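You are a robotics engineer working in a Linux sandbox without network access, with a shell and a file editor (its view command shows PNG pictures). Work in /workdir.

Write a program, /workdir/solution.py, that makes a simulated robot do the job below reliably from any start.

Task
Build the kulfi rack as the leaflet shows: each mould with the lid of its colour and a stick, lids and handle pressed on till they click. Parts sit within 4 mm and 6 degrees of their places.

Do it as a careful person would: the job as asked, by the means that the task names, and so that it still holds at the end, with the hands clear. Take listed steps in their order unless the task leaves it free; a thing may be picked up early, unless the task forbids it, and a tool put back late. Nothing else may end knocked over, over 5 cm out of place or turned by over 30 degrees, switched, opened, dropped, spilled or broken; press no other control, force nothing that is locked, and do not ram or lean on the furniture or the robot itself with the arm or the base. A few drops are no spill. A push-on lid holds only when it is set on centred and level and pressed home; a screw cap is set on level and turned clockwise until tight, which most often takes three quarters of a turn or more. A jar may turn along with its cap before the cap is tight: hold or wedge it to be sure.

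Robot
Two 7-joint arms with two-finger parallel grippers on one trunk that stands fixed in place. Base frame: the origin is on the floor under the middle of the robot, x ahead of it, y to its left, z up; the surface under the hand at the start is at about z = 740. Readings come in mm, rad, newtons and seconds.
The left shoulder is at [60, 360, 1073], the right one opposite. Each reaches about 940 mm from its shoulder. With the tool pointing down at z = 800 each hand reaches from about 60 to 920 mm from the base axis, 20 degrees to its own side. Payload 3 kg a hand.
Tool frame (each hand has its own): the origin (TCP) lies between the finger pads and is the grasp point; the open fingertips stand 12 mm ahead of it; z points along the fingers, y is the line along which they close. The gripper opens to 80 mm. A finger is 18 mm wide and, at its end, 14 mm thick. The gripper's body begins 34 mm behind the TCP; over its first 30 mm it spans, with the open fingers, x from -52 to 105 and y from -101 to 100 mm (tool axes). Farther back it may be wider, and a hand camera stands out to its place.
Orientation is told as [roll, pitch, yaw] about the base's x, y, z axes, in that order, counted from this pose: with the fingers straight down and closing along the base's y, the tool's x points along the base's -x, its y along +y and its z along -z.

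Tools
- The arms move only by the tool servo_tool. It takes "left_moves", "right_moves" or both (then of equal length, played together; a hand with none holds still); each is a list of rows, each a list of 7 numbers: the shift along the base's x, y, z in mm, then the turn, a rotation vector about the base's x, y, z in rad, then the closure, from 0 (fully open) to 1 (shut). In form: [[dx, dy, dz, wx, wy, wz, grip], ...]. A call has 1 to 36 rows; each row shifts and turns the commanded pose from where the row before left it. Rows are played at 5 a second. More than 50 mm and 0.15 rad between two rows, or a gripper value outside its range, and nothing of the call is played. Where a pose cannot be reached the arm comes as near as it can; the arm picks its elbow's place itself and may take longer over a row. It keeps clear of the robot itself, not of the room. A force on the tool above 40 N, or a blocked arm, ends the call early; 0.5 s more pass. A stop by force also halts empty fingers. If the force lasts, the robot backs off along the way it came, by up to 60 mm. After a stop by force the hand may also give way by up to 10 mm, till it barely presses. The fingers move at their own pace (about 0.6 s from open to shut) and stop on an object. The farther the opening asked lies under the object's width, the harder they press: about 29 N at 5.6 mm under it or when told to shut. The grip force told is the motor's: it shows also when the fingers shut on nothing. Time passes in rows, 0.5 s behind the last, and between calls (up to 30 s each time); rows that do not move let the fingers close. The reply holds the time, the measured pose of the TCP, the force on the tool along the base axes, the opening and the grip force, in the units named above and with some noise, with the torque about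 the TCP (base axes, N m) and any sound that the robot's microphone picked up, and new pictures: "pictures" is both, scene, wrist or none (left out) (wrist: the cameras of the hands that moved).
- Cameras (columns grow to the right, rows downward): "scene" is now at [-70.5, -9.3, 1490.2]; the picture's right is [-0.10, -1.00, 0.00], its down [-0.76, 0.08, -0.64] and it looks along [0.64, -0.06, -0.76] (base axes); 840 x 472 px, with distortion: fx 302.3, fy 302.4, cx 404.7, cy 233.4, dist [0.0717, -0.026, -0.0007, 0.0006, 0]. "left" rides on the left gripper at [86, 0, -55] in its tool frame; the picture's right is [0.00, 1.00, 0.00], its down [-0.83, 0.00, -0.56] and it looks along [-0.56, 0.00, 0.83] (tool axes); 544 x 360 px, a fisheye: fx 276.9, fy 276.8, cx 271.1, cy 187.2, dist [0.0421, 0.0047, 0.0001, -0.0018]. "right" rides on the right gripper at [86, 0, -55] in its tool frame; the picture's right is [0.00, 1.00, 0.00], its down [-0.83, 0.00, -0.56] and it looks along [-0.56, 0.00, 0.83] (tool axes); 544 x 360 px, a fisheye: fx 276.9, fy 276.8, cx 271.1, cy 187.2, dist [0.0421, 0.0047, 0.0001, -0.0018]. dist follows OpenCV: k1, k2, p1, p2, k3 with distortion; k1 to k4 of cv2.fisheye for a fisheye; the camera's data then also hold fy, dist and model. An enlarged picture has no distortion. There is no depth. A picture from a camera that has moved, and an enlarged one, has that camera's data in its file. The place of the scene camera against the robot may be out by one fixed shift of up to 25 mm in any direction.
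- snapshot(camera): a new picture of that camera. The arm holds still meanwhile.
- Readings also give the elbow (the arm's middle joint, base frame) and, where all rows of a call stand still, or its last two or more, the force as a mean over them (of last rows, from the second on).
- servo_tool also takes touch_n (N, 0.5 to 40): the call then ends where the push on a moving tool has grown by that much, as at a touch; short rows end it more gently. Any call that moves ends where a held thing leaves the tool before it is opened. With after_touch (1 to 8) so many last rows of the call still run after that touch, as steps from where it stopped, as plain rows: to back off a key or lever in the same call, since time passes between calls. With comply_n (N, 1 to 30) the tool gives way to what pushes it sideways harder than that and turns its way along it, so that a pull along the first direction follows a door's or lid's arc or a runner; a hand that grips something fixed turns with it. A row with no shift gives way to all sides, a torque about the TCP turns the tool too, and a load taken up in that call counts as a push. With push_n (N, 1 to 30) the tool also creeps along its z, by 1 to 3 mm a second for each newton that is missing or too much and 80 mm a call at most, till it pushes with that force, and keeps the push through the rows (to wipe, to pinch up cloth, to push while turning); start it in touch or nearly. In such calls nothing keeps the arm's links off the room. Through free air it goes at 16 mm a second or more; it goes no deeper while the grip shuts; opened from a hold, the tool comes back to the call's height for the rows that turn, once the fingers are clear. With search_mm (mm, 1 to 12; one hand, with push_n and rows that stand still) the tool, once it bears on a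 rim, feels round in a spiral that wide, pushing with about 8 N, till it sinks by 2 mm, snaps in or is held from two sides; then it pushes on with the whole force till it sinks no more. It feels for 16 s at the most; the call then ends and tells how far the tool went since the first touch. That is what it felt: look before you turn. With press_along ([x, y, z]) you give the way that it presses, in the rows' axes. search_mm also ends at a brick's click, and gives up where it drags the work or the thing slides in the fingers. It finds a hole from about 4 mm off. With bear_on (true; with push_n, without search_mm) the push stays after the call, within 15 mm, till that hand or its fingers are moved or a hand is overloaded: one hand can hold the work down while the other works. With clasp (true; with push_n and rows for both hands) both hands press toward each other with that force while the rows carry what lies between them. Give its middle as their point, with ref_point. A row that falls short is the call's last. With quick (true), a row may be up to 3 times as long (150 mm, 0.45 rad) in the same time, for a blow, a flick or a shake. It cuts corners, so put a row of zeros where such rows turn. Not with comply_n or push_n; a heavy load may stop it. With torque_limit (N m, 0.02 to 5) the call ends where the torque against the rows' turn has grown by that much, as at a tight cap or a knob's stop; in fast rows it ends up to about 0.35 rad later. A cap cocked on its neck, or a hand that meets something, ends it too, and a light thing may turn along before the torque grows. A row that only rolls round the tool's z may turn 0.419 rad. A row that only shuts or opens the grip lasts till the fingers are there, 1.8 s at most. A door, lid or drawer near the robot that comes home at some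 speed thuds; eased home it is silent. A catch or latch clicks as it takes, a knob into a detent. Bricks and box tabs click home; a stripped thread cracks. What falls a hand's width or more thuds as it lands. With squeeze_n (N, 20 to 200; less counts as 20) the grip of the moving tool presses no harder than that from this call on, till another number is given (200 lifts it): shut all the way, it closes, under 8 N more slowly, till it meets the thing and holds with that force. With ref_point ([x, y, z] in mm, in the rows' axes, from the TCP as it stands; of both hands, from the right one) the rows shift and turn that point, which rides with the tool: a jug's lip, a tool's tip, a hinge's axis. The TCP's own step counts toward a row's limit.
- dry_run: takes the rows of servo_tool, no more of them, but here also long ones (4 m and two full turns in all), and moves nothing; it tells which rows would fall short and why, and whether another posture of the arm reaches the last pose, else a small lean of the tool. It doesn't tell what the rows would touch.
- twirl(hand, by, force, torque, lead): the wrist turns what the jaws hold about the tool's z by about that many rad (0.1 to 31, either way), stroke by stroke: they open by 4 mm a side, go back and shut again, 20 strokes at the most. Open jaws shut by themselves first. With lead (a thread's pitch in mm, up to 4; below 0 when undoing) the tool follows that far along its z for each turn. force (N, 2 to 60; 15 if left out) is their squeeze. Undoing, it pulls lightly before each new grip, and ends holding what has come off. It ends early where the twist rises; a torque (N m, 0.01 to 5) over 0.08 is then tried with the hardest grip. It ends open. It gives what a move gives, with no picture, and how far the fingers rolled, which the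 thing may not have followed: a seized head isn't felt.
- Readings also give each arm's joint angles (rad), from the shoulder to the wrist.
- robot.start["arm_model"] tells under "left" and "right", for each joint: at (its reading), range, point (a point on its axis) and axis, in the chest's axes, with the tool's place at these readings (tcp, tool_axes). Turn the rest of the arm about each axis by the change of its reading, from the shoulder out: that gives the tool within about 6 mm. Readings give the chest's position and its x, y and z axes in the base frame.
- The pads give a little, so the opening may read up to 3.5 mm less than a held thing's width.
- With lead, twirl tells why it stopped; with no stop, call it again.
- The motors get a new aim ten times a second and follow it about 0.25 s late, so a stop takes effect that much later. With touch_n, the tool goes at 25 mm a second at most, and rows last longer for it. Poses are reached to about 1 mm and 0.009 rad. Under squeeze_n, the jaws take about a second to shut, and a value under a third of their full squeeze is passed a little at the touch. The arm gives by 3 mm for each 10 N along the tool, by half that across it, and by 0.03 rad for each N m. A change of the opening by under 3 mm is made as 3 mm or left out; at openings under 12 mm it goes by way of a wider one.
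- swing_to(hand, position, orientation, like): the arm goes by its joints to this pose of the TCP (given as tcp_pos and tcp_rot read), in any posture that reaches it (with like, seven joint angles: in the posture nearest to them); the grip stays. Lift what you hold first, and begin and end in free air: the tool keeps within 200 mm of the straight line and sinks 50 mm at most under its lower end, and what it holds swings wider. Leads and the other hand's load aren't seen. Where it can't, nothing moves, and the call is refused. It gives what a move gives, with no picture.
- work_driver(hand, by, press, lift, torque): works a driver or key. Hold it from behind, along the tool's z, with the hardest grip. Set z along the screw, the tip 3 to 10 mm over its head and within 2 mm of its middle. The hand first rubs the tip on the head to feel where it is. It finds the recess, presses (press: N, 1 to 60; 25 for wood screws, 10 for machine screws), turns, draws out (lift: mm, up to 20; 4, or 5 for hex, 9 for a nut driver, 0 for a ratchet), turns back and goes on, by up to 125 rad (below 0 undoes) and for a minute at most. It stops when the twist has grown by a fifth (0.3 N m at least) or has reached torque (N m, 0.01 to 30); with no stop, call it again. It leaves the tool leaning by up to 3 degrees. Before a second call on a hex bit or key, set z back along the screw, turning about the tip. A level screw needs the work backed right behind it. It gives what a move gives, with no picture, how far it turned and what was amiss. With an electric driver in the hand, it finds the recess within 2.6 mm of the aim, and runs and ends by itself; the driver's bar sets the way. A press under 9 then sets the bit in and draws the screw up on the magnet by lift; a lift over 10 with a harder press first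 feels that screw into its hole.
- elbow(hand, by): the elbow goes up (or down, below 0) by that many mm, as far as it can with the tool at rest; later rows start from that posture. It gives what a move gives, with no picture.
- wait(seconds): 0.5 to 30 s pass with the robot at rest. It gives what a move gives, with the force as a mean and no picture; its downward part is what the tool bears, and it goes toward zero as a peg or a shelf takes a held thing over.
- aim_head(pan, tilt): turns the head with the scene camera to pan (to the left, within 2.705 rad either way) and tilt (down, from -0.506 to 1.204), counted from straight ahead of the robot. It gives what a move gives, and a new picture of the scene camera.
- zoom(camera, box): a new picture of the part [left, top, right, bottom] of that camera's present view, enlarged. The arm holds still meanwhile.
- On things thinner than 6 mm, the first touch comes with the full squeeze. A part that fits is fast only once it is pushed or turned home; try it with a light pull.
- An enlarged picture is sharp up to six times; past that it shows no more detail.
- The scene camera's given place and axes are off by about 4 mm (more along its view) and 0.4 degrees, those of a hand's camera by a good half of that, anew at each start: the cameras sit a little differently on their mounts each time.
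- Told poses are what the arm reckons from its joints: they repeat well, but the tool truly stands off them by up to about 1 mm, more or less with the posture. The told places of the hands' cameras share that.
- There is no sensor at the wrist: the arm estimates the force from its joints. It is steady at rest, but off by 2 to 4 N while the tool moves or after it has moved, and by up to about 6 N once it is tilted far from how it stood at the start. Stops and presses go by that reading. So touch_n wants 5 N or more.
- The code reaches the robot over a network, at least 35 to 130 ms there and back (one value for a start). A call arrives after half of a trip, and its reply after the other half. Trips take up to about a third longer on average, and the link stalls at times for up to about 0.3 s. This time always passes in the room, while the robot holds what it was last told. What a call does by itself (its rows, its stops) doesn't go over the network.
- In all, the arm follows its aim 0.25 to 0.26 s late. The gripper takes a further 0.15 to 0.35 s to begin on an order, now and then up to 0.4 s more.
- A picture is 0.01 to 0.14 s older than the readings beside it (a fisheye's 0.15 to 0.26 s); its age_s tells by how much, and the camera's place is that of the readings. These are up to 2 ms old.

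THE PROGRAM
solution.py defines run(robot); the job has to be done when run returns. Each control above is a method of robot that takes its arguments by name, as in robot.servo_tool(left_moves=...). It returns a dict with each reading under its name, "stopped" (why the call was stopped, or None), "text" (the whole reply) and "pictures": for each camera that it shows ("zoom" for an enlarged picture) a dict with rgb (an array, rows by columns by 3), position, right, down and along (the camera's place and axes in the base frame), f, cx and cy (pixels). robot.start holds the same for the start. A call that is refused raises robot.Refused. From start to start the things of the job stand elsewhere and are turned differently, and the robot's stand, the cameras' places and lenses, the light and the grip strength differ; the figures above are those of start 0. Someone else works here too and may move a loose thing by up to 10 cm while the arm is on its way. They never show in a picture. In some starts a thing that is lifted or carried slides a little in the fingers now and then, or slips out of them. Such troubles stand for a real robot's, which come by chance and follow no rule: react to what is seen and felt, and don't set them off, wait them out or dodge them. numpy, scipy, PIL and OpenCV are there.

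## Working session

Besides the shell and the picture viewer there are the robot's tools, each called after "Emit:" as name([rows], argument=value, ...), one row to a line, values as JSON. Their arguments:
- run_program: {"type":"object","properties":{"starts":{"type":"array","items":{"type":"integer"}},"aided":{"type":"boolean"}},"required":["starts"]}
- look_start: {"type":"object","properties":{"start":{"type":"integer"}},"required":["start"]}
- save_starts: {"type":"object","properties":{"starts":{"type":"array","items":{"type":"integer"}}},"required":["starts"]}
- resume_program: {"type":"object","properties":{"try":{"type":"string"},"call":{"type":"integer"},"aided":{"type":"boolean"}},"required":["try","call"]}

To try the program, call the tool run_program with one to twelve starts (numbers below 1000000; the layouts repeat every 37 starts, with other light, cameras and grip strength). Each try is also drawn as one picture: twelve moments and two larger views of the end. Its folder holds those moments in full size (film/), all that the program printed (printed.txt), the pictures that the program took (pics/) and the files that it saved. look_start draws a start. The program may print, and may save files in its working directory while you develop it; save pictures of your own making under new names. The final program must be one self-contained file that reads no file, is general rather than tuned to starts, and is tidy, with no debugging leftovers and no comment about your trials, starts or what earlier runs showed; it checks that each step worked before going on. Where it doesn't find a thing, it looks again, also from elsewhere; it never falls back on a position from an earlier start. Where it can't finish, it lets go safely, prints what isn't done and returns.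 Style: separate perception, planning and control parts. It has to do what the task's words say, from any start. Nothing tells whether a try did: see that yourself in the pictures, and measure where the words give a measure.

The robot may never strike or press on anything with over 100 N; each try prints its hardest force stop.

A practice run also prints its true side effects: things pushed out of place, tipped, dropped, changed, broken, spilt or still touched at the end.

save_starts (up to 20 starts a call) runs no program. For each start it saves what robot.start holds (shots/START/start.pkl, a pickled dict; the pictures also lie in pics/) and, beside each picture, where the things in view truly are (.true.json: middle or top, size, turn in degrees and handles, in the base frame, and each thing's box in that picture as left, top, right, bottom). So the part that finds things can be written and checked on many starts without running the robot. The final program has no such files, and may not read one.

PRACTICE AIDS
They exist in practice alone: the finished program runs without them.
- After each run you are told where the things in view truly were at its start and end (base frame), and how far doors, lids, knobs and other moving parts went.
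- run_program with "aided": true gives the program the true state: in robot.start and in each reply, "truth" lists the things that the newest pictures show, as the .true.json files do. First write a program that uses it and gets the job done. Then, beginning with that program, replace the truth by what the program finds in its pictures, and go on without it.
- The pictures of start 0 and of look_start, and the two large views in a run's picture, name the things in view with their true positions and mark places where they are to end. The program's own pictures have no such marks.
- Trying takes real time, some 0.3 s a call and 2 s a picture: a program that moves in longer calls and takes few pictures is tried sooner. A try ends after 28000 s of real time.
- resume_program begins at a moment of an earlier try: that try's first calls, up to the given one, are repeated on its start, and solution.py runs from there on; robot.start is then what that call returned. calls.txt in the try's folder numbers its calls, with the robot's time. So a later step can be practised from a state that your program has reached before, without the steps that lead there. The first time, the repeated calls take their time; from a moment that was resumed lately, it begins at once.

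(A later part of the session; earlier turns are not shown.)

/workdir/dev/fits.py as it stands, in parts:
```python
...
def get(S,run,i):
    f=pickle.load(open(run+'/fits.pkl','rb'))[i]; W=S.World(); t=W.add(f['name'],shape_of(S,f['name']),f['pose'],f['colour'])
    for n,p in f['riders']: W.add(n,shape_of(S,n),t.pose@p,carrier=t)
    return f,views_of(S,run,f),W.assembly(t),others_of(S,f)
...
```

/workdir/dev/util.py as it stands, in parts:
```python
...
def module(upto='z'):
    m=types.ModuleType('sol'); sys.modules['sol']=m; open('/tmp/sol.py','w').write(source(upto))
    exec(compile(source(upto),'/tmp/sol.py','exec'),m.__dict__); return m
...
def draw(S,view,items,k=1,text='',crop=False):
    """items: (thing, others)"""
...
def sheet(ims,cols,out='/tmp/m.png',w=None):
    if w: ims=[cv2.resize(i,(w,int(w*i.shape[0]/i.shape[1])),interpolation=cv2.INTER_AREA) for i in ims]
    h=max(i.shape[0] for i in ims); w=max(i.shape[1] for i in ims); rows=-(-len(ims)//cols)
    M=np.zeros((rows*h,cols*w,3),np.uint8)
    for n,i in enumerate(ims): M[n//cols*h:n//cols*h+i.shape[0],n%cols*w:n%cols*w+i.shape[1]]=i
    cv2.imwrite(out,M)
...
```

Emit:
run_program(starts=[1,35,36,11,33,0,3,4,6,7,8,9], aided=true)

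```text
start 1: the program ran to its end; ended at 578 s after 261 calls; force stops 0; side effects: none; picture: runs/023_start1/film.png
truly, at the start (base frame, mm): kulfi rack base middle [661.0, 16.0, 753.0], turned -135.0 degrees; rack post middle [538.0, -168.0, 782.0], turned -137.0 degrees; rack post middle [485.0, -217.0, 782.0], turned -137.0 degrees; holed deck middle [585.0, 150.0, 762.0], turned -138.0 degrees; orange kulfi mould middle [840.0, 69.0, 782.0], turned 27.0 degrees; bamboo stick middle [578.0, -185.0, 810.0], turned -137.0 degrees; green kulfi mould middle [823.0, 281.0, 782.0], turned 6.0 degrees; bamboo stick middle [552.0, -210.0, 810.0], turned -137.0 degrees; pink kulfi mould middle [777.0, 181.0, 782.0], turned 166.0 degrees; bamboo stick middle [526.0, -234.0, 810.0], turned -137.0 degrees; purple kulfi mould middle [733.0, -50.0, 782.0], turned -41.0 degrees; bamboo stick middle [499.0, -259.0, 810.0], turned -137.0 degrees; orange mould lid middle [476.0, -101.0, 749.0], turned 129.0 degrees; green mould lid middle [580.0, -303.0, 749.0], turned -81.0 degrees; pink mould lid middle [379.0, -108.0, 749.0], turned -61.0 degrees; purple mould lid middle [452.0, -12.0, 749.0], turned -142.0 degrees
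truly, at the end (base frame, mm): kulfi rack base middle [661.0, 16.0, 753.0], turned -135.0 degrees; rack post middle [748.0, 102.0, 784.0], turned 45.0 degrees; rack post middle [574.0, -69.0, 784.0], turned -165.0 degrees; holed deck middle [592.0, 184.0, 754.0], turned -138.0 degrees; orange kulfi mould middle [840.0, 69.0, 782.0], turned 27.0 degrees; bamboo stick middle [578.0, -185.0, 810.0], turned -137.0 degrees; green kulfi mould middle [823.0, 281.0, 782.0], turned 6.0 degrees; bamboo stick middle [552.0, -209.0, 810.0], turned -137.0 degrees; pink kulfi mould middle [777.0, 181.0, 782.0], turned 166.0 degrees; bamboo stick middle [526.0, -234.0, 810.0], turned -137.0 degrees; purple kulfi mould middle [733.0, -50.0, 782.0], turned -41.0 degrees; bamboo stick middle [501.0, -260.0, 810.0], turned -137.0 degrees; orange mould lid middle [476.0, -101.0, 749.0], turned 129.0 degrees; green mould lid middle [580.0, -303.0, 749.0], turned -81.0 degrees; pink mould lid middle [379.0, -108.0, 749.0], turned -61.0 degrees; purple mould lid middle [452.0, -12.0, 749.0], turned -142.0 degrees
  546 ** deck: the fingers met something on the way to the deck
  547 ** locate deck [591.4 185.5 755.6]
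  566 ** located deck True [591.7 185.  755.5] lean 25
  572 ** deck: the fingers have no room at the deck
  572 ** Giving up: the next step can't be done
  578 ** Not done: deck, orange mould, green mould, pink mould, purple mould, orange lid, green lid, pink lid,

start 35: the program ran to its end; ended at 554 s after 261 calls; force stops 0; side effects: none; picture: runs/023_start35/film.png
truly, at the start (base frame, mm): kulfi rack base middle [530.0, 344.0, 753.0], turned -74.0 degrees; rack post middle [543.0, 109.0, 782.0], turned -86.0 degrees; rack post middle [549.0, 37.0, 782.0], turned -86.0 degrees; holed deck middle [363.0, 337.0, 762.0], turned -92.0 degrees; orange kulfi mould middle [483.0, 560.0, 782.0], turned 168.0 degrees; bamboo stick middle [582.0, 130.0, 810.0], turned -86.0 degrees; green kulfi mould middle [434.0, 640.0, 782.0], turned 175.0 degrees; bamboo stick middle [585.0, 94.0, 810.0], turned -86.0 degrees; pink kulfi mould middle [591.0, 583.0, 782.0], turned -35.0 degrees; bamboo stick middle [587.0, 58.0, 810.0], turned -86.0 degrees; purple kulfi mould middle [365.0, 577.0, 782.0], turned -119.0 degrees; bamboo stick middle [590.0, 22.0, 810.0], turned -86.0 degrees; orange mould lid middle [761.0, 73.0, 749.0], turned 65.0 degrees; green mould lid middle [341.0, 92.0, 749.0], turned -178.0 degrees; pink mould lid middle [454.0, 64.0, 749.0], turned -176.0 degrees; purple mould lid middle [424.0, 150.0, 749.0], turned -109.0 degrees
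truly, at the end (base frame, mm): kulfi rack base middle [529.0, 343.0, 753.0], turned -73.0 degrees; rack post middle [493.0, 460.0, 784.0], turned 172.0 degrees; rack post middle [564.0, 227.0, 784.0], turned 173.0 degrees; holed deck middle [342.0, 308.0, 754.0], turned -91.0 degrees; orange kulfi mould middle [483.0, 560.0, 782.0], turned 168.0 degrees; bamboo stick middle [582.0, 129.0, 810.0], turned -86.0 degrees; green kulfi mould middle [434.0, 640.0, 782.0], turned 175.0 degrees; bamboo stick middle [585.0, 94.0, 810.0], turned -86.0 degrees; pink kulfi mould middle [591.0, 583.0, 782.0], turned -35.0 degrees; bamboo stick middle [587.0, 58.0, 810.0], turned -86.0 degrees; purple kulfi mould middle [365.0, 577.0, 782.0], turned -119.0 degrees; bamboo stick middle [590.0, 22.0, 810.0], turned -86.0 degrees; orange mould lid middle [761.0, 73.0, 749.0], turned 65.0 degrees; green mould lid middle [341.0, 92.0, 749.0], turned -178.0 degrees; pink mould lid middle [454.0, 64.0, 749.0], turned -176.0 degrees; purple mould lid middle [424.0, 150.0, 749.0], turned -109.0 degrees
  506 ** located deck True [341.  308.1 755.6] lean 25
  519 ** deck: the fingers met something on the way to the deck
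  521 ** locate deck [341.6 308.2 755.9]
  544 ** located deck True [341.  308.1 755.5] lean 25
  544 ** Giving up: the next step can't be done
  554 ** Not done: deck, orange mould, green mould, pink mould, purple mould, orange lid, green lid, pink lid,

start 36: the program ran to its end; ended at 827 s after 424 calls; force stops 0; side effects: none; picture: runs/023_start36/film.png
truly, at the start (base frame, mm): kulfi rack base middle [662.0, 16.0, 753.0], turned -138.0 degrees; rack post middle [570.0, -175.0, 782.0], turned -136.0 degrees; rack post middle [518.0, -226.0, 782.0], turned -136.0 degrees; holed deck middle [601.0, 160.0, 762.0], turned -136.0 degrees; orange kulfi mould middle [798.0, 304.0, 782.0], turned -121.0 degrees; bamboo stick middle [611.0, -192.0, 810.0], turned -136.0 degrees; green kulfi mould middle [921.0, 213.0, 782.0], turned -61.0 degrees; bamboo stick middle [585.0, -217.0, 810.0], turned -136.0 degrees; pink kulfi mould middle [809.0, 29.0, 782.0], turned -121.0 degrees; bamboo stick middle [559.0, -242.0, 810.0], turned -136.0 degrees; purple kulfi mould middle [862.0, 103.0, 782.0], turned -107.0 degrees; bamboo stick middle [533.0, -267.0, 810.0], turned -136.0 degrees; orange mould lid middle [482.0, -97.0, 749.0], turned -15.0 degrees; green mould lid middle [393.0, -49.0, 749.0], turned -145.0 degrees; pink mould lid middle [629.0, -276.0, 749.0], turned 91.0 degrees; purple mould lid middle [399.0, -155.0, 749.0], turned -40.0 degrees
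truly, at the end (base frame, mm): kulfi rack base middle [662.0, 16.0, 753.0], turned -139.0 degrees; rack post middle [753.0, 97.0, 784.0], turned 178.0 degrees; rack post middle [570.0, -65.0, 784.0], turned -138.0 degrees; holed deck middle [661.0, 16.0, 800.0], turned 41.0 degrees; orange kulfi mould middle [721.0, 69.0, 792.0], turned -107.0 degrees; bamboo stick middle [600.0, -37.0, 817.0], turned -138.0 degrees; green kulfi mould middle [681.0, 33.0, 792.0], turned 14.0 degrees; bamboo stick middle [640.0, -4.0, 818.0], turned -137.0 degrees; pink kulfi mould middle [640.0, -3.0, 792.0], turned -59.0 degrees; bamboo stick middle [720.0, 69.0, 817.0], turned -140.0 degrees; purple kulfi mould middle [600.0, -37.0, 792.0], turned -66.0 degrees; bamboo stick middle [681.0, 33.0, 817.0], turned -137.0 degrees; orange mould lid middle [721.0, 69.0, 837.0], turned -16.0 degrees; green mould lid middle [681.0, 33.0, 837.0], turned -141.0 degrees; pink mould lid middle [640.0, -3.0, 837.0], turned 109.0 degrees; purple mould lid middle [600.0, -37.0, 837.0], turned -39.0 degrees
  129 ** untwist right [ 117.9  -19.3 -110.3  123.9  -23.2   51.5  -38.6]
  540 ** untwist right [ 161.8  -28.8 -129.5  144.   -57.3   20.6   14.1]
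  827 ** The rack is built.

start 11: the program ran to its end; ended at 896 s after 447 calls; force stops 0; side effects: none; picture: runs/023_start11/film.png
truly, at the start (base frame, mm): kulfi rack base middle [737.0, 23.0, 753.0], turned -126.0 degrees; rack post middle [598.0, -122.0, 782.0], turned -136.0 degrees; rack post middle [546.0, -172.0, 782.0], turned -136.0 degrees; holed deck middle [623.0, 158.0, 762.0], turned -139.0 degrees; orange kulfi mould middle [813.0, 261.0, 782.0], turned -46.0 degrees; bamboo stick middle [639.0, -139.0, 810.0], turned -136.0 degrees; green kulfi mould middle [907.0, 126.0, 782.0], turned -8.0 degrees; bamboo stick middle [613.0, -164.0, 810.0], turned -136.0 degrees; pink kulfi mould middle [957.0, 218.0, 782.0], turned -131.0 degrees; bamboo stick middle [587.0, -189.0, 810.0], turned -136.0 degrees; purple kulfi mould middle [884.0, 289.0, 782.0], turned 74.0 degrees; bamboo stick middle [561.0, -213.0, 810.0], turned -136.0 degrees; orange mould lid middle [413.0, -60.0, 749.0], turned 42.0 degrees; green mould lid middle [452.0, 4.0, 749.0], turned -22.0 degrees; pink mould lid middle [513.0, -38.0, 749.0], turned 129.0 degrees; purple mould lid middle [660.0, -248.0, 749.0], turned 93.0 degrees
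truly, at the end (base frame, mm): kulfi rack base middle [737.0, 23.0, 753.0], turned -126.0 degrees; rack post middle [667.0, -76.0, 784.0], turned -133.0 degrees; rack post middle [808.0, 122.0, 784.0], turned -177.0 degrees; holed deck middle [738.0, 23.0, 800.0], turned 54.0 degrees; orange kulfi mould middle [785.0, 89.0, 792.0], turned -31.0 degrees; bamboo stick middle [785.0, 89.0, 817.0], turned -127.0 degrees; green kulfi mould middle [754.0, 46.0, 792.0], turned 65.0 degrees; bamboo stick middle [689.0, -43.0, 818.0], turned -134.0 degrees; pink kulfi mould middle [723.0, 2.0, 792.0], turned -92.0 degrees; bamboo stick middle [753.0, 45.0, 817.0], turned -135.0 degrees; purple kulfi mould middle [689.0, -42.0, 792.0], turned 90.0 degrees; orange mould lid middle [785.0, 89.0, 837.0], turned 14.0 degrees; green mould lid middle [754.0, 46.0, 837.0], turned -65.0 degrees; pink mould lid middle [723.0, 2.0, 837.0], turned 129.0 degrees; purple mould lid middle [689.0, -42.0, 837.0], turned 54.0 degrees; bow handle middle [737.0, 23.0, 859.0], turned -126.0 degrees
  339 ** pink mould: the fingers met something on the way to the pink mould
  340 ** locate pink mould [957.1 218.3 782.7]
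  356 ** located pink mould True [956.9 217.8 782.3] lean 0
  586 ** untwist right [-90.3 -42.5 127.8 124.2  64.9  38.3 -71.3]
  680 ** untwist left [-108.7  -53.   139.6   77.3   24.5   51.9 -134.3]
  896 ** The rack is built.

start 33: the program ran to its end; ended at 765 s after 412 calls; force stops 0; side effects: none; picture: runs/023_start33/film.png
truly, at the start (base frame, mm): kulfi rack base middle [665.0, 29.0, 753.0], turned -86.0 degrees; rack post middle [710.0, -171.0, 782.0], turned -92.0 degrees; rack post middle [707.0, -243.0, 782.0], turned -92.0 degrees; holed deck middle [522.0, 35.0, 762.0], turned -90.0 degrees; orange kulfi mould middle [687.0, 259.0, 782.0], turned 73.0 degrees; bamboo stick middle [750.0, -155.0, 810.0], turned -92.0 degrees; green kulfi mould middle [655.0, 345.0, 782.0], turned 7.0 degrees; bamboo stick middle [749.0, -191.0, 810.0], turned -92.0 degrees; pink kulfi mould middle [532.0, 299.0, 782.0], turned -94.0 degrees; bamboo stick middle [748.0, -226.0, 810.0], turned -92.0 degrees; purple kulfi mould middle [598.0, 235.0, 782.0], turned 94.0 degrees; bamboo stick middle [746.0, -263.0, 810.0], turned -92.0 degrees; orange mould lid middle [635.0, -252.0, 749.0], turned 73.0 degrees; green mould lid middle [511.0, -156.0, 749.0], turned 115.0 degrees; pink mould lid middle [866.0, -156.0, 749.0], turned -154.0 degrees; purple mould lid middle [607.0, -165.0, 749.0], turned -90.0 degrees
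truly, at the end (base frame, mm): kulfi rack base middle [665.0, 30.0, 753.0], turned -86.0 degrees; rack post middle [658.0, 151.0, 784.0], turned 71.0 degrees; rack post middle [672.0, -92.0, 784.0], turned -86.0 degrees; holed deck middle [664.0, 30.0, 801.0], turned 93.0 degrees; orange kulfi mould middle [660.0, 111.0, 792.0], turned 96.0 degrees; bamboo stick middle [670.0, -52.0, 818.0], turned -88.0 degrees; green kulfi mould middle [664.0, 57.0, 792.0], turned 23.0 degrees; bamboo stick middle [665.0, 2.0, 817.0], turned -88.0 degrees; pink kulfi mould middle [665.0, 2.0, 792.0], turned -82.0 degrees; bamboo stick middle [663.0, 57.0, 817.0], turned -88.0 degrees; purple kulfi mould middle [670.0, -51.0, 792.0], turned 101.0 degrees; bamboo stick middle [660.0, 110.0, 818.0], turned -95.0 degrees; orange mould lid middle [660.0, 111.0, 837.0], turned 90.0 degrees; green mould lid middle [664.0, 57.0, 837.0], turned 113.0 degrees; pink mould lid middle [665.0, 2.0, 837.0], turned -106.0 degrees; purple mould lid middle [670.0, -51.0, 837.0], turned -86.0 degrees
  146 ** locate holder [ 736.  -201.1  764.7]
  161 ** located holder True [ 727.7 -207.6  763.7] lean 0
  282 ** untwist left [-57.1 -82.4  97.3 131.4  92.4  58.7  -9.2]
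  765 ** The rack is built.

start 0: the program ran to its end; ended at 722 s after 390 calls; force stops 0; side effects: none; picture: runs/023_start0/film.png
truly, at the start (base frame, mm): kulfi rack base middle [643.0, -99.0, 753.0], turned -135.0 degrees; rack post middle [553.0, -315.0, 782.0], turned -142.0 degrees; rack post middle [497.0, -360.0, 782.0], turned -142.0 degrees; holed deck middle [517.0, 25.0, 762.0], turned -135.0 degrees; orange kulfi mould middle [815.0, 12.0, 782.0], turned 180.0 degrees; bamboo stick middle [592.0, -336.0, 810.0], turned -142.0 degrees; green kulfi mould middle [726.0, 112.0, 782.0], turned -127.0 degrees; bamboo stick middle [564.0, -358.0, 810.0], turned -142.0 degrees; pink kulfi mould middle [823.0, 127.0, 782.0], turned -154.0 degrees; bamboo stick middle [536.0, -380.0, 810.0], turned -142.0 degrees; purple kulfi mould middle [753.0, 233.0, 782.0], turned 120.0 degrees; bamboo stick middle [507.0, -403.0, 810.0], turned -142.0 degrees; orange mould lid middle [361.0, -203.0, 749.0], turned -171.0 degrees; green mould lid middle [385.0, -112.0, 749.0], turned -136.0 degrees; pink mould lid middle [447.0, -296.0, 749.0], turned 147.0 degrees; purple mould lid middle [484.0, -215.0, 749.0], turned -67.0 degrees
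truly, at the end (base frame, mm): kulfi rack base middle [643.0, -99.0, 753.0], turned -135.0 degrees; rack post middle [557.0, -185.0, 784.0], turned -106.0 degrees; rack post middle [730.0, -13.0, 784.0], turned -48.0 degrees; holed deck middle [643.0, -99.0, 800.0], turned 45.0 degrees; orange kulfi mould middle [700.0, -41.0, 792.0], turned -172.0 degrees; bamboo stick middle [623.0, -118.0, 818.0], turned -140.0 degrees; green kulfi mould middle [663.0, -79.0, 792.0], turned 178.0 degrees; bamboo stick middle [700.0, -42.0, 818.0], turned -139.0 degrees; pink kulfi mould middle [624.0, -118.0, 792.0], turned -127.0 degrees; bamboo stick middle [663.0, -80.0, 817.0], turned -139.0 degrees; purple kulfi mould middle [585.0, -155.0, 792.0], turned 80.0 degrees; bamboo stick middle [584.0, -156.0, 817.0], turned -142.0 degrees; orange mould lid middle [700.0, -41.0, 837.0], turned -168.0 degrees; green mould lid middle [663.0, -79.0, 837.0], turned -139.0 degrees; pink mould lid middle [624.0, -118.0, 837.0], turned 145.0 degrees; purple mould lid middle [585.0, -155.0, 837.0], turned -40.0 degrees
  151 ** untwist right [-117.4  -18.7  125.2  158.3    3.3   -3.6   44.8]
  722 ** The rack is built.

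start 3: the program ran to its end; ended at 757 s after 405 calls; force stops 0; side effects: none; picture: runs/023_start3/film.png
truly, at the start (base frame, mm): kulfi rack base middle [640.0, -87.0, 753.0], turned -129.0 degrees; rack post middle [471.0, -239.0, 782.0], turned -104.0 degrees; rack post middle [454.0, -309.0, 782.0], turned -104.0 degrees; holed deck middle [535.0, 9.0, 762.0], turned -135.0 degrees; orange kulfi mould middle [705.0, 120.0, 782.0], turned -86.0 degrees; bamboo stick middle [514.0, -231.0, 810.0], turned -104.0 degrees; green kulfi mould middle [783.0, 153.0, 782.0], turned -23.0 degrees; bamboo stick middle [506.0, -266.0, 810.0], turned -104.0 degrees; pink kulfi mould middle [813.0, 69.0, 782.0], turned 132.0 degrees; bamboo stick middle [497.0, -301.0, 810.0], turned -104.0 degrees; purple kulfi mould middle [675.0, 187.0, 782.0], turned 128.0 degrees; bamboo stick middle [488.0, -336.0, 810.0], turned -104.0 degrees; orange mould lid middle [302.0, -194.0, 749.0], turned -6.0 degrees; green mould lid middle [382.0, -221.0, 749.0], turned -45.0 degrees; pink mould lid middle [548.0, -390.0, 749.0], turned 71.0 degrees; purple mould lid middle [402.0, -132.0, 749.0], turned 16.0 degrees
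truly, at the end (base frame, mm): kulfi rack base middle [640.0, -87.0, 753.0], turned -129.0 degrees; rack post middle [717.0, 7.0, 784.0], turned 28.0 degrees; rack post middle [562.0, -182.0, 784.0], turned 87.0 degrees; holed deck middle [640.0, -87.0, 800.0], turned 51.0 degrees; orange kulfi mould middle [690.0, -25.0, 792.0], turned -60.0 degrees; bamboo stick middle [690.0, -25.0, 817.0], turned -109.0 degrees; green kulfi mould middle [656.0, -66.0, 792.0], turned 30.0 degrees; bamboo stick middle [622.0, -109.0, 818.0], turned -105.0 degrees; pink kulfi mould middle [622.0, -108.0, 792.0], turned -151.0 degrees; bamboo stick middle [655.0, -66.0, 818.0], turned -104.0 degrees; purple kulfi mould middle [588.0, -150.0, 792.0], turned 96.0 degrees; bamboo stick middle [588.0, -150.0, 817.0], turned -94.0 degrees; orange mould lid middle [690.0, -25.0, 837.0], turned -7.0 degrees; green mould lid middle [656.0, -66.0, 837.0], turned -47.0 degrees; pink mould lid middle [622.0, -108.0, 837.0], turned 29.0 degrees; purple mould lid middle [588.0, -150.0, 837.0], turned 20.0 degrees
  158 ** untwist right [-91.5 -22.1 121.2 157.8  20.7   0.3  41.5]
  246 ** untwist right [ 142.9  -45.2 -123.3  115.4  -29.4   60.2 -127.2]
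  304 ** untwist right [-133.6   43.4  149.9   97.7  -23.   119.2   11.9]
  757 ** The rack is built.

start 4: the program ran to its end; ended at 750 s after 397 calls; force stops 0; side effects: none; picture: runs/023_start4/film.png
truly, at the start (base frame, mm): kulfi rack base middle [692.0, -147.0, 753.0], turned -129.0 degrees; rack post middle [517.0, -279.0, 782.0], turned -129.0 degrees; rack post middle [471.0, -335.0, 782.0], turned -129.0 degrees; holed deck middle [557.0, -46.0, 762.0], turned -123.0 degrees; orange kulfi mould middle [717.0, 85.0, 782.0], turned 68.0 degrees; bamboo stick middle [559.0, -291.0, 810.0], turned -129.0 degrees; green kulfi mould middle [740.0, 238.0, 782.0], turned -166.0 degrees; bamboo stick middle [536.0, -319.0, 810.0], turned -129.0 degrees; pink kulfi mould middle [801.0, 192.0, 782.0], turned -15.0 degrees; bamboo stick middle [514.0, -347.0, 810.0], turned -129.0 degrees; purple kulfi mould middle [890.0, 79.0, 782.0], turned -150.0 degrees; bamboo stick middle [491.0, -374.0, 810.0], turned -129.0 degrees; orange mould lid middle [747.0, -359.0, 749.0], turned -79.0 degrees; green mould lid middle [595.0, -424.0, 749.0], turned 162.0 degrees; pink mould lid middle [374.0, -311.0, 749.0], turned -49.0 degrees; purple mould lid middle [446.0, -196.0, 749.0], turned 52.0 degrees
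truly, at the end (base frame, mm): kulfi rack base middle [692.0, -147.0, 753.0], turned -129.0 degrees; rack post middle [769.0, -53.0, 784.0], turned -32.0 degrees; rack post middle [615.0, -242.0, 784.0], turned 73.0 degrees; holed deck middle [692.0, -147.0, 800.0], turned 51.0 degrees; orange kulfi mould middle [743.0, -85.0, 792.0], turned 68.0 degrees; bamboo stick middle [710.0, -127.0, 818.0], turned -129.0 degrees; green kulfi mould middle [710.0, -126.0, 792.0], turned -155.0 degrees; bamboo stick middle [743.0, -85.0, 817.0], turned -129.0 degrees; pink kulfi mould middle [674.0, -168.0, 792.0], turned -7.0 degrees; bamboo stick middle [639.0, -211.0, 818.0], turned -133.0 degrees; purple kulfi mould middle [639.0, -211.0, 792.0], turned -127.0 degrees; bamboo stick middle [673.0, -169.0, 817.0], turned -136.0 degrees; orange mould lid middle [743.0, -85.0, 837.0], turned -85.0 degrees; green mould lid middle [710.0, -126.0, 837.0], turned 162.0 degrees; pink mould lid middle [674.0, -168.0, 837.0], turned -37.0 degrees; purple mould lid middle [639.0, -211.0, 837.0], turned 56.0 degrees
  230 ** untwist right [ 140.8  -49.3 -127.3  105.3  -22.1   64.9 -125.5]
  750 ** The rack is built.

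start 6: the program ran to its end; ended at 1072 s after 553 calls; force stops 0; side effects: none; picture: runs/023_start6/film.png
truly, at the start (base frame, mm): kulfi rack base middle [612.0, -49.0, 753.0], turned -131.0 degrees; rack post middle [477.0, -225.0, 782.0], turned -129.0 degrees; rack post middle [432.0, -280.0, 782.0], turned -129.0 degrees; holed deck middle [505.0, 57.0, 762.0], turned -131.0 degrees; orange kulfi mould middle [616.0, -179.0, 782.0], turned -55.0 degrees; bamboo stick middle [520.0, -236.0, 810.0], turned -129.0 degrees; green kulfi mould middle [924.0, 88.0, 782.0], turned 15.0 degrees; bamboo stick middle [497.0, -264.0, 810.0], turned -129.0 degrees; pink kulfi mould middle [765.0, 214.0, 782.0], turned 75.0 degrees; bamboo stick middle [474.0, -292.0, 810.0], turned -129.0 degrees; purple kulfi mould middle [683.0, 161.0, 782.0], turned 9.0 degrees; bamboo stick middle [451.0, -320.0, 810.0], turned -129.0 degrees; orange mould lid middle [319.0, -183.0, 749.0], turned 79.0 degrees; green mould lid middle [355.0, -105.0, 749.0], turned -67.0 degrees; pink mould lid middle [439.0, -157.0, 749.0], turned 26.0 degrees; purple mould lid middle [591.0, -350.0, 749.0], turned -60.0 degrees
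truly, at the end (base frame, mm): kulfi rack base middle [612.0, -49.0, 753.0], turned -131.0 degrees; rack post middle [692.0, 43.0, 784.0], turned 28.0 degrees; rack post middle [533.0, -142.0, 784.0], turned -88.0 degrees; holed deck middle [612.0, -50.0, 800.0], turned 49.0 degrees; orange kulfi mould middle [664.0, 13.0, 792.0], turned -40.0 degrees; bamboo stick middle [593.0, -70.0, 817.0], turned -130.0 degrees; green kulfi mould middle [630.0, -28.0, 792.0], turned 168.0 degrees; bamboo stick middle [558.0, -111.0, 817.0], turned -115.0 degrees; pink kulfi mould middle [594.0, -70.0, 792.0], turned 79.0 degrees; bamboo stick middle [664.0, 12.0, 817.0], turned -124.0 degrees; purple kulfi mould middle [558.0, -111.0, 792.0], turned 8.0 degrees; bamboo stick middle [630.0, -28.0, 818.0], turned -127.0 degrees; orange mould lid middle [664.0, 13.0, 837.0], turned 81.0 degrees; green mould lid middle [630.0, -28.0, 837.0], turned -63.0 degrees; pink mould lid middle [594.0, -70.0, 837.0], turned 31.0 degrees; purple mould lid middle [558.0, -111.0, 837.0], turned -58.0 degrees
  921 ** locate holder [ 470.2 -264.3  764.3]
  936 ** located holder True [ 470.2 -264.4  763.8] lean 0
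  936 ** locate stick [ 515.9 -238.3  810.1]
  951 ** located stick True [ 498.9 -264.7  810. ] lean 2
 1033 ** handle: the handle does not go in
 1072 ** The rack is built.

start 7: the program ran to its end; ended at 733 s after 395 calls; force stops 0; side effects: none; picture: runs/023_start7/film.png
truly, at the start (base frame, mm): kulfi rack base middle [654.0, -75.0, 753.0], turned -140.0 degrees; rack post middle [615.0, -314.0, 782.0], turned -128.0 degrees; rack post middle [570.0, -371.0, 782.0], turned -128.0 degrees; holed deck middle [540.0, 3.0, 762.0], turned -135.0 degrees; orange kulfi mould middle [658.0, 170.0, 782.0], turned 38.0 degrees; bamboo stick middle [657.0, -325.0, 810.0], turned -128.0 degrees; green kulfi mould middle [802.0, 170.0, 782.0], turned -34.0 degrees; bamboo stick middle [635.0, -353.0, 810.0], turned -128.0 degrees; pink kulfi mould middle [749.0, 123.0, 782.0], turned -70.0 degrees; bamboo stick middle [613.0, -382.0, 810.0], turned -128.0 degrees; purple kulfi mould middle [799.0, 45.0, 782.0], turned -46.0 degrees; bamboo stick middle [591.0, -410.0, 810.0], turned -128.0 degrees; orange mould lid middle [334.0, -208.0, 749.0], turned -162.0 degrees; green mould lid middle [384.0, -122.0, 749.0], turned 56.0 degrees; pink mould lid middle [495.0, -299.0, 749.0], turned -16.0 degrees; purple mould lid middle [481.0, -195.0, 749.0], turned -130.0 degrees
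truly, at the end (base frame, mm): kulfi rack base middle [654.0, -75.0, 753.0], turned -140.0 degrees; rack post middle [560.0, -154.0, 784.0], turned -5.0 degrees; rack post middle [748.0, 3.0, 784.0], turned -19.0 degrees; holed deck middle [653.0, -76.0, 800.0], turned 40.0 degrees; orange kulfi mould middle [714.0, -24.0, 792.0], turned 18.0 degrees; bamboo stick middle [714.0, -25.0, 818.0], turned -126.0 degrees; green kulfi mould middle [675.0, -58.0, 792.0], turned -50.0 degrees; bamboo stick middle [632.0, -94.0, 818.0], turned -130.0 degrees; pink kulfi mould middle [633.0, -93.0, 792.0], turned -62.0 degrees; bamboo stick middle [674.0, -59.0, 817.0], turned -130.0 degrees; purple kulfi mould middle [591.0, -129.0, 792.0], turned 28.0 degrees; bamboo stick middle [590.0, -129.0, 818.0], turned -126.0 degrees; orange mould lid middle [714.0, -24.0, 837.0], turned -23.0 degrees; green mould lid middle [675.0, -58.0, 837.0], turned 57.0 degrees; pink mould lid middle [633.0, -93.0, 837.0], turned -17.0 degrees; purple mould lid middle [591.0, -129.0, 837.0], turned -132.0 degrees
  270 ** untwist right [-135.1   42.6  150.4   97.6  -22.4  119.1   11.2]
  733 ** The rack is built.

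start 8: the program ran to its end; ended at 786 s after 402 calls; force stops 0; side effects: none; picture: runs/023_start8/film.png
truly, at the start (base frame, mm): kulfi rack base middle [650.0, -83.0, 753.0], turned -132.0 degrees; rack post middle [525.0, -267.0, 782.0], turned -135.0 degrees; rack post middle [474.0, -317.0, 782.0], turned -135.0 degrees; holed deck middle [560.0, 27.0, 762.0], turned -134.0 degrees; orange kulfi mould middle [712.0, 149.0, 782.0], turned -174.0 degrees; bamboo stick middle [566.0, -282.0, 810.0], turned -135.0 degrees; green kulfi mould middle [765.0, 60.0, 782.0], turned -44.0 degrees; bamboo stick middle [541.0, -308.0, 810.0], turned -135.0 degrees; pink kulfi mould middle [810.0, 196.0, 782.0], turned -61.0 degrees; bamboo stick middle [515.0, -333.0, 810.0], turned -135.0 degrees; purple kulfi mould middle [864.0, 107.0, 782.0], turned -69.0 degrees; bamboo stick middle [490.0, -359.0, 810.0], turned -135.0 degrees; orange mould lid middle [391.0, -282.0, 749.0], turned -105.0 degrees; green mould lid middle [350.0, -164.0, 749.0], turned -33.0 degrees; pink mould lid middle [586.0, -436.0, 749.0], turned -73.0 degrees; purple mould lid middle [452.0, -175.0, 749.0], turned 175.0 degrees
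truly, at the end (base frame, mm): kulfi rack base middle [650.0, -83.0, 753.0], turned -132.0 degrees; rack post middle [732.0, 7.0, 784.0], turned 25.0 degrees; rack post middle [567.0, -173.0, 784.0], turned -132.0 degrees; holed deck middle [650.0, -82.0, 800.0], turned 48.0 degrees; orange kulfi mould middle [705.0, -22.0, 792.0], turned 177.0 degrees; bamboo stick middle [666.0, -62.0, 817.0], turned -128.0 degrees; green kulfi mould middle [667.0, -62.0, 792.0], turned 40.0 degrees; bamboo stick middle [704.0, -23.0, 817.0], turned -133.0 degrees; pink kulfi mould middle [631.0, -102.0, 792.0], turned 17.0 degrees; bamboo stick middle [595.0, -143.0, 817.0], turned -133.0 degrees; purple kulfi mould middle [596.0, -143.0, 792.0], turned 0.0 degrees; bamboo stick middle [631.0, -102.0, 817.0], turned -132.0 degrees; orange mould lid middle [705.0, -22.0, 837.0], turned -100.0 degrees; green mould lid middle [667.0, -62.0, 837.0], turned -28.0 degrees; pink mould lid middle [631.0, -102.0, 837.0], turned -105.0 degrees; purple mould lid middle [596.0, -143.0, 837.0], turned 172.0 degrees
  179 ** untwist right [-107.4  -24.6  126.   145.    -4.3   16.7   85.6]
  305 ** untwist right [-133.    43.4  150.    97.6  -23.4  119.6   12.2]
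  786 ** The rack is built.

start 9: the program ran to its end; ended at 859 s after 419 calls; force stops 0; side effects: none; picture: runs/023_start9/film.png
truly, at the start (base frame, mm): kulfi rack base middle [667.0, 35.0, 753.0], turned -135.0 degrees; rack post middle [546.0, -143.0, 782.0], turned -122.0 degrees; rack post middle [508.0, -204.0, 782.0], turned -122.0 degrees; holed deck middle [571.0, 134.0, 762.0], turned -136.0 degrees; orange kulfi mould middle [775.0, 216.0, 782.0], turned 131.0 degrees; bamboo stick middle [590.0, -149.0, 810.0], turned -122.0 degrees; green kulfi mould middle [769.0, 357.0, 782.0], turned 39.0 degrees; bamboo stick middle [571.0, -180.0, 810.0], turned -122.0 degrees; pink kulfi mould middle [884.0, 245.0, 782.0], turned -102.0 degrees; bamboo stick middle [552.0, -210.0, 810.0], turned -122.0 degrees; purple kulfi mould middle [684.0, -77.0, 782.0], turned -30.0 degrees; bamboo stick middle [533.0, -241.0, 810.0], turned -122.0 degrees; orange mould lid middle [354.0, -83.0, 749.0], turned -164.0 degrees; green mould lid middle [500.0, -64.0, 749.0], turned -55.0 degrees; pink mould lid middle [433.0, -110.0, 749.0], turned 149.0 degrees; purple mould lid middle [682.0, -273.0, 749.0], turned 82.0 degrees
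truly, at the end (base frame, mm): kulfi rack base middle [667.0, 35.0, 753.0], turned -135.0 degrees; rack post middle [753.0, 121.0, 784.0], turned 133.0 degrees; rack post middle [581.0, -52.0, 784.0], turned 29.0 degrees; holed deck middle [668.0, 35.0, 800.0], turned 45.0 degrees; orange kulfi mould middle [726.0, 92.0, 792.0], turned 95.0 degrees; bamboo stick middle [726.0, 93.0, 817.0], turned -126.0 degrees; green kulfi mould middle [687.0, 55.0, 792.0], turned 16.0 degrees; bamboo stick middle [611.0, -24.0, 817.0], turned -117.0 degrees; pink kulfi mould middle [649.0, 16.0, 792.0], turned -18.0 degrees; bamboo stick middle [648.0, 15.0, 818.0], turned -115.0 degrees; purple kulfi mould middle [611.0, -23.0, 792.0], turned -8.0 degrees; bamboo stick middle [686.0, 54.0, 817.0], turned -124.0 degrees; orange mould lid middle [726.0, 92.0, 837.0], turned -173.0 degrees; green mould lid middle [687.0, 55.0, 837.0], turned -54.0 degrees; pink mould lid middle [649.0, 16.0, 837.0], turned 149.0 degrees; purple mould lid middle [611.0, -23.0, 837.0], turned 82.0 degrees
  221 ** untwist right [-106.4  -21.1  133.2  151.6    8.5   -0.8   39.1]
  272 ** untwist right [-134.2   42.7  150.1   97.4  -22.7  119.5   11.2]
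  289 ** untwist left [-105.9  -21.9  133.2  135.6   70.8   21.9  -78.8]
  859 ** The rack is built.
```

```bash
cd /workdir; for s in 1 35; do grep -E "STEP|\*\*|real" runs/023_start$s/log.txt | cut -c1-150; echo; done; awk '/STEP deck/{f=1} f{print; n++} n>45{exit}' runs/023_start35/log.txt | cut -c1-190
```

```text
  155 STEP left post l-42:45 [ 485.5 -217.5  782. ]
  173 ** left post: the post can't be set there as it is held
  173 ** left post: the post can't be set there as it is held
  173 ** left post: the post can't be set there as it is held
  188 STEP left post l-42:53 [ 485.5 -217.3  781.8]
  202 ** left post: the fingers have no room at the post
  225 STEP right post r-21:6 [ 485.5 -216.1  781.7]
  291 STEP left post l-21:39 ASIDE [ 675.3 -114.2  740. ] [ 538.2 -168.5  782.1]
  325 STEP left post l+14:12 [ 675.1 -114.5  774. ]
  368 STEP deck l-21/:46 ASIDE [590.7 181.  760. ] [585.1 150.1 764.5]
  397 ** locate deck [590.7 181.  764.5]
  415 ** located deck True [590.9 185.8 755.5] lean 25
  415 STEP deck l+14:12 [590.9 185.8 755.5]
  427 ** deck: the fingers met something on the way to the deck
  428 ** locate deck [591.  185.7 755.8]
  446 ** located deck True [591.3 185.5 755.9] lean 25
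  446 STEP deck l+10:12 [591.3 185.5 755.9]
  456 ** deck: the fingers met something on the way to the deck
  458 ** locate deck [590.9 185.7 755.8]
  476 ** located deck True [591.4 185.5 755.7] lean 25
  476 STEP deck l+18:13 [591.4 185.5 755.7]
  486 ** deck: the fingers met something on the way to the deck
  487 ** locate deck [591.3 185.6 755.7]
  505 ** located deck True [591.4 185.3 755.4] lean 25
  505 STEP deck l+21:17 [591.4 185.3 755.4]
  516 ** deck: the fingers met something on the way to the deck
  518 ** locate deck [591.5 185.3 755.9]
  535 ** located deck True [591.5 185.2 755.5] lean 25
  535 STEP deck l+4:19 [591.5 185.2 755.5]
  546 ** deck: the fingers met something on the way to the deck
  547 ** locate deck [591.4 185.5 755.6]
  566 ** located deck True [591.7 185.  755.5] lean 25
  566 STEP deck l+7:15 [591.7 185.  755.5]
  572 ** deck: the fingers have no room at the deck
  572 ** Giving up: the next step can't be done
  578 ** Not done: deck, orange mould, green mould, pink mould, purple mould, orange lid, green lid, pink lid, purple lid, orange stick, green stick, 
  578 real 742 s

  147 STEP left post l-21:11 [542.2 108.9 781.9]
  206 STEP right post l-28:8 [547.9  37.2 781.9]
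  254 STEP deck r-24:93 ASIDE [342.9 312.3 760. ] [362.5 336.8 764.5]
  288 ** locate deck [342.9 312.3 764.5]
  313 ** located deck True [338.9 308.1 755.5] lean 25
  313 STEP deck r-4:95 ASIDE [342.9 312.3 760. ] [338.9 308.1 755.5]
  327 ** deck: the fingers met something on the way to the deck
  328 ** locate deck [339.2 308.3 755.7]
  353 ** located deck True [339.5 307.9 755.9] lean 25
  353 STEP deck r-4:102 ASIDE [342.9 312.3 760. ] [339.5 307.9 755.9]
  366 ** deck: the fingers met something on the way to the deck
  367 ** locate deck [340.1 308.4 755.7]
  392 ** located deck True [340.1 307.8 755.6] lean 25
  392 STEP deck r-4:110 ASIDE [342.9 312.3 760. ] [340.1 307.8 755.6]
  405 ** deck: the fingers met something on the way to the deck
  406 ** locate deck [340.8 308.4 755.6]
  429 ** located deck True [340.5 308.  755.5] lean 25
  429 STEP deck r-4:118 ASIDE [342.9 312.3 760. ] [340.5 308.  755.5]
  442 ** deck: the fingers met something on the way to the deck
  443 ** locate deck [341.1 308.1 755.7]
  467 ** located deck True [341.  308.1 755.8] lean 25
  467 STEP deck r-4:126 ASIDE [342.9 312.3 760. ] [341.  308.1 755.8]
  480 ** deck: the fingers met something on the way to the deck
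  482 ** locate deck [341.5 308.2 755.8]
  506 ** located deck True [341.  308.1 755.6] lean 25
  506 STEP deck r-4:135 ASIDE [342.9 312.3 760. ] [341.  308.1 755.6]
  519 ** deck: the fingers met something on the way to the deck
  521 ** locate deck [341.6 308.2 755.9]
  544 ** located deck True [341.  308.1 755.5] lean 25
  544 ** Giving up: the next step can't be done
  554 ** Not done: deck, orange mould, green mould, pink mould, purple mould, orange lid, green lid, pink lid, purple lid, orange stick, green stick, 
  554 real 707 s

  254 STEP deck r-24:93 ASIDE [342.9 312.3 760. ] [362.5 336.8 764.5]
  264    #106 r 36  [362.1 335.3 874.8] [  0.1 -24.3  -1.9] F [-0.5 -0.8  1.9] gap 50.0
  265    #107 r 3  [362.1 336.1 873.2] [  0.1 -24.3  -1.9] F [-0.5 -0.4  2.1] gap 50.0
  265  fit118 sight deck q0.83 d [0.9 0.3 0.3] lean 0.0 dyaw -0.1 ERR [0.4 0.  0.8] tilt 0
  268    #109 r 8  [363.3 336.9 787.8] [  0.4 -24.8  -2. ] F [-0.6  1.   2.3] gap 29.9
  270    #110 r 5 {'touch_n': 10} [363.3 336.9 766.4] [  0.4 -24.8  -2. ] F [0.1 0.6 2.3] gap 29.9
  270    #111 r 2  [363.4 336.8 766.6] [  0.4 -24.8  -2. ] F [0.2 0.6 2.3] gap 29.9
  272    #112 r 3  [363.4 336.9 766.7] [  0.1 -24.3  -1.9] F [0.2 0.6 2.4] gap 14.3
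  274    #113 r 7  [363.5 336.9 813.7] [  0.1 -24.3  -1.9] F [-0.3  0.3 -0.4] gap 14.3
  276    #115 r 5  [342.7 312.4 816.3] [  0.1 -24.3  -1.9] F [-0.6  1.4  1.2] gap 14.3
  276  fit119 measure_hold deck q0.67 d [-0.4  0.4 -0.4] lean 0.1 dyaw 0.0 ERR [ 0.4 -0.2 -0. ] tilt 0
  278    #117 r 2  [342.9 312.1 807.1] [  0.2 -24.3  -1.9] F [-1.1  0.4  1.1] gap 14.3
  280    #118 r 7 {'touch_n': 9} [343.5 312.1 772.7] [  0.1 -24.4  -1.4] F [-0.8  0.2  0.9] gap 14.3
  282    #119 r 6 {'touch_n': 7} [343.5 312.2 766.5] [  0.1 -24.6  -1.4] F [-0.5 -0.2  2.4] gap 14.3 stopped in row 6 (right hand): TOUCH
  283    #120 r 2  [343.7 312.3 766.5] [  0.1 -24.6  -1.5] F [-0.2 -0.4  2.1] gap 14.3
  284    #121 r 3  [343.7 312.3 766.6] [ -0.1 -24.2  -1.4] F [0.2 0.  1.1] gap 30.3
  286    #122 r 4  [343.  312.  789.3] [ -0.1 -24.2  -1.4] F [-0.2 -0.9 -0.6] gap 30.3
  288    #123 r 8  [342.6 312.1 874.2] [  0.  -24.2  -1.4] F [ 0.2 -0.6  0.2] gap 30.3
  288  fit120 sees_in_place deck q0.30 d [-2.5 -2.7 -1.1] lean 0.6 dyaw -0.3 ERR [0.4 1.5 7.4] tilt 25
  288 ** locate deck [342.9 312.3 764.5]
  291    #125 wait
  298    #127 r 26  [349.8 272.9 974.7] [-0.1  0.2 99.7] F [ 0.  -0.6 -0.9] gap 80.1
  298  fit121 guess deck q0.45 d [-6.1 -4.4 -0.1] lean 0.0 dyaw 0.1 ERR [-3.3 -0.1  8.4] tilt 25
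  298  fit122 guess deck q0.45 d [-6.1 -4.4 -0.1] lean 0.0 dyaw 0.1 ERR [-3.3 -0.1  8.4] tilt 25
  298  fit123 find deck q0.45 d [-2.1 -0.4 -0.1] lean 0.0 dyaw -0.7 ERR [-3.3 -0.1  8.4] tilt 25
  298  fit124 find deck q0.38 d [-6.8 -2.1  0. ] lean 0.0 dyaw -0.6 ERR [-1.9 52.2  8.5] tilt 25
  298  fit125 find deck q0.24 d [9.6 2.8 0.1] lean 0.0 dyaw 1.7 ERR [110.5   3.1   8.6] tilt 25
  298  fit126 find deck q0.33 d [ 3.  -7.4 -0.1] lean 0.0 dyaw -2.3 ERR [  7.8 100.9   8.4] tilt 25
  298  fit127 find deck q0.20 d [-7.8 -4.8 -0. ] lean 0.0 dyaw 4.9 ERR [-116.9  -40.5    8.5] tilt 25
  298  fit128 find deck q0.19 d [10.9  7.6  0. ] lean 0.0 dyaw -0.5 ERR [-20.2  73.8   8.5] tilt 25
  298  fit129 find deck q0.51 d [ 1.6 -5.5  0.2] lean 0.0 dyaw -1.0 ERR [  0.5   0.7 -11.3] tilt 25
  298  fit130 find deck q0.44 d [  3.3 -14.9  -0. ] lean 0.0 dyaw -0.5 ERR [  2.2  57.4 -11.5] tilt 25
  298  fit131 find deck q0.43 d [1.  8.7 0. ] lean 0.0 dyaw -0.6 ERR [ -0.1 -51.  -11.5] tilt 25
  298  fit132 find deck q0.26 d [11.8 -6.5  0. ] lean 0.0 dyaw 0.8 ERR [-19.3  -0.2 -11.5] tilt 25
  308    #130 r 4  [346.9 269.8 974.7] [-0.1  0.2 99.7] F [ 1.  -0.4 -1.2] gap 80.1
  308  fit133 inspect deck q0.41 d [-0.1 -1.2  0. ] lean 0.0 dyaw -0.5 ERR [  0.4  -0.4 -11.2] tilt 25
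  313    #133 r 16  [309.7 281.3 975.1] [ 0.1  0.  40.2] F [ 0.4 -0.3 -0.1] gap 80.1
  313  fit134 confirm deck q0.47 d [ 0.8  0.4 -0. ] lean 0.0 dyaw 1.1 ERR [  1.2   0.  -11.3] tilt 25
  313  fit135 confirm deck q0.86 d [-1.5  0.5 10.8] lean 25.1 dyaw 1.0 ERR [-0.3  0.1 -0.3] tilt 25
  313 ** located deck True [338.9 308.1 755.5] lean 25
  313  fit136 sight handle q0.63 d [-0.2 -4.5 -0.1] lean 0.1 dyaw 0.4
  313    #136 dry_run right hand would fall short: row 16, 17, 18, 19, 20 (row 16: the arm is stretched; short by 4.0 mm and 0.052 rad; another posture of the arm reaches the last pose)
  313    #137 dry_run right hand would fall short: row 17, 18, 19, 20 (row 17: the arm is stretched; short by 4.0 mm and 0.052 rad; another posture of the arm reaches the last pose)
  313    #138 dry_run right hand would fall short: row 19, 20 (row 19: the arm is stretched; short by 19.0 mm and 0.314 rad; another posture of the arm reaches the last pose)
  313    #139 dry_run right hand would fall short: row 16, 17, 18, 19, 20, 21 (row 16: the arm is stretched; short by 19.0 mm and 0.314 rad; another posture of the arm reaches the last pose)
  313    #140 dry_run right hand would fall short: row 16, 17, 18, 19, 20 (row 16: the arm is stretched; short by 4.0 mm and 0.052 rad; another posture of the arm reaches the last pose)
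```

View /workdir/runs/023_start35/film.png

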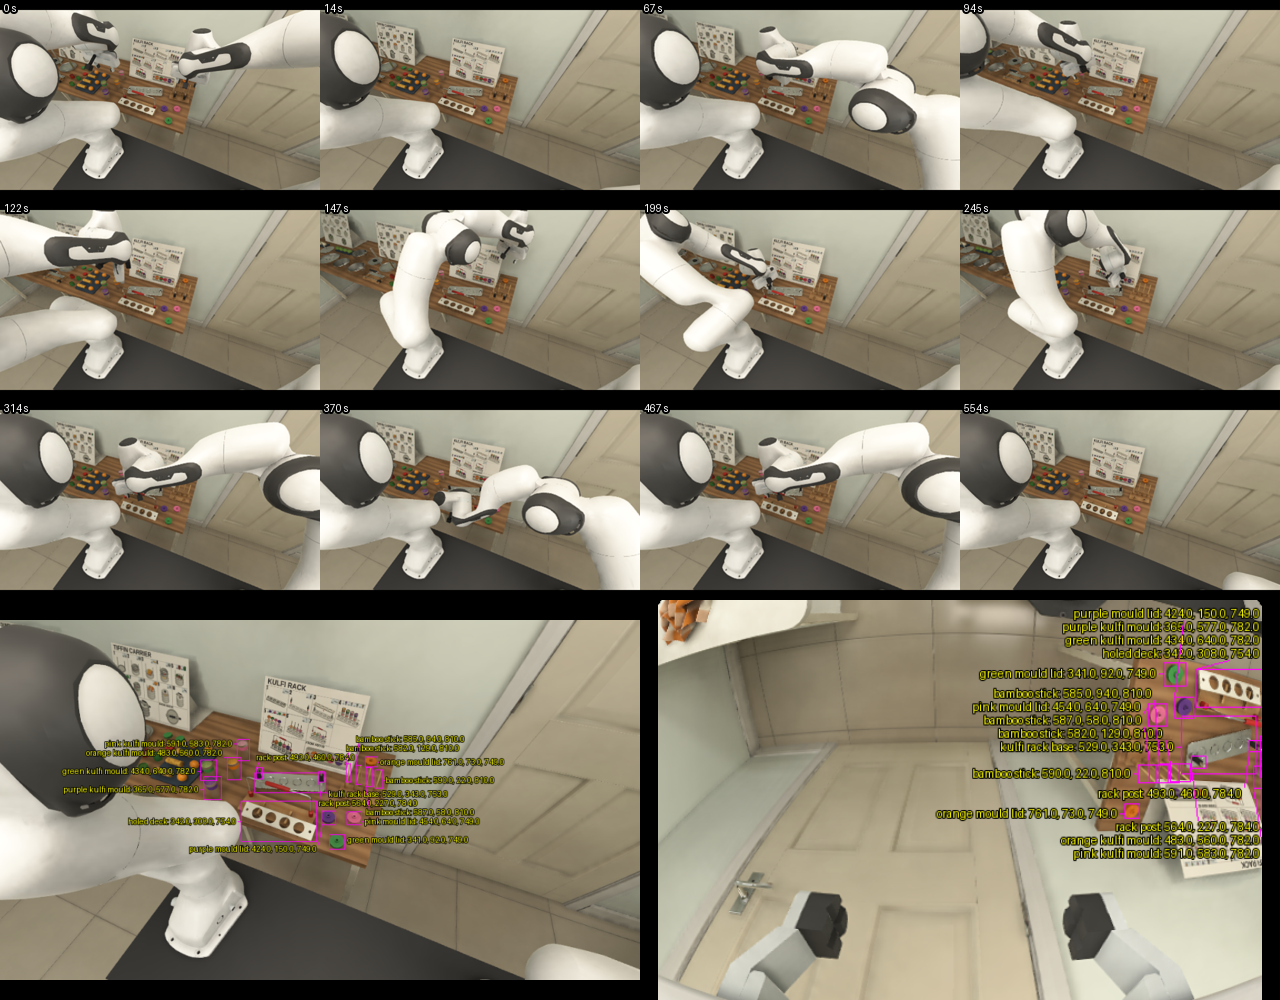

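```bash
cd /workdir/dev; python3 - <<'EOF'
from fits import *
S=module(); ims=[]
for run,i in (('023_start35',135),('023_start35',120),('023_start35',119),('023_start35',118)):
    f,vs,t,o=get(S,'/workdir/runs/'+run,i)
    for v in vs:
        tray=[x for x in o if x.name=='tray']
        ims.append(draw(S,v,[(x,[t]) for x in tray],1.3,'%s %d'%(run,i)))
sheet(ims,3,w=490)
EOF
```

```text
(no output)
```

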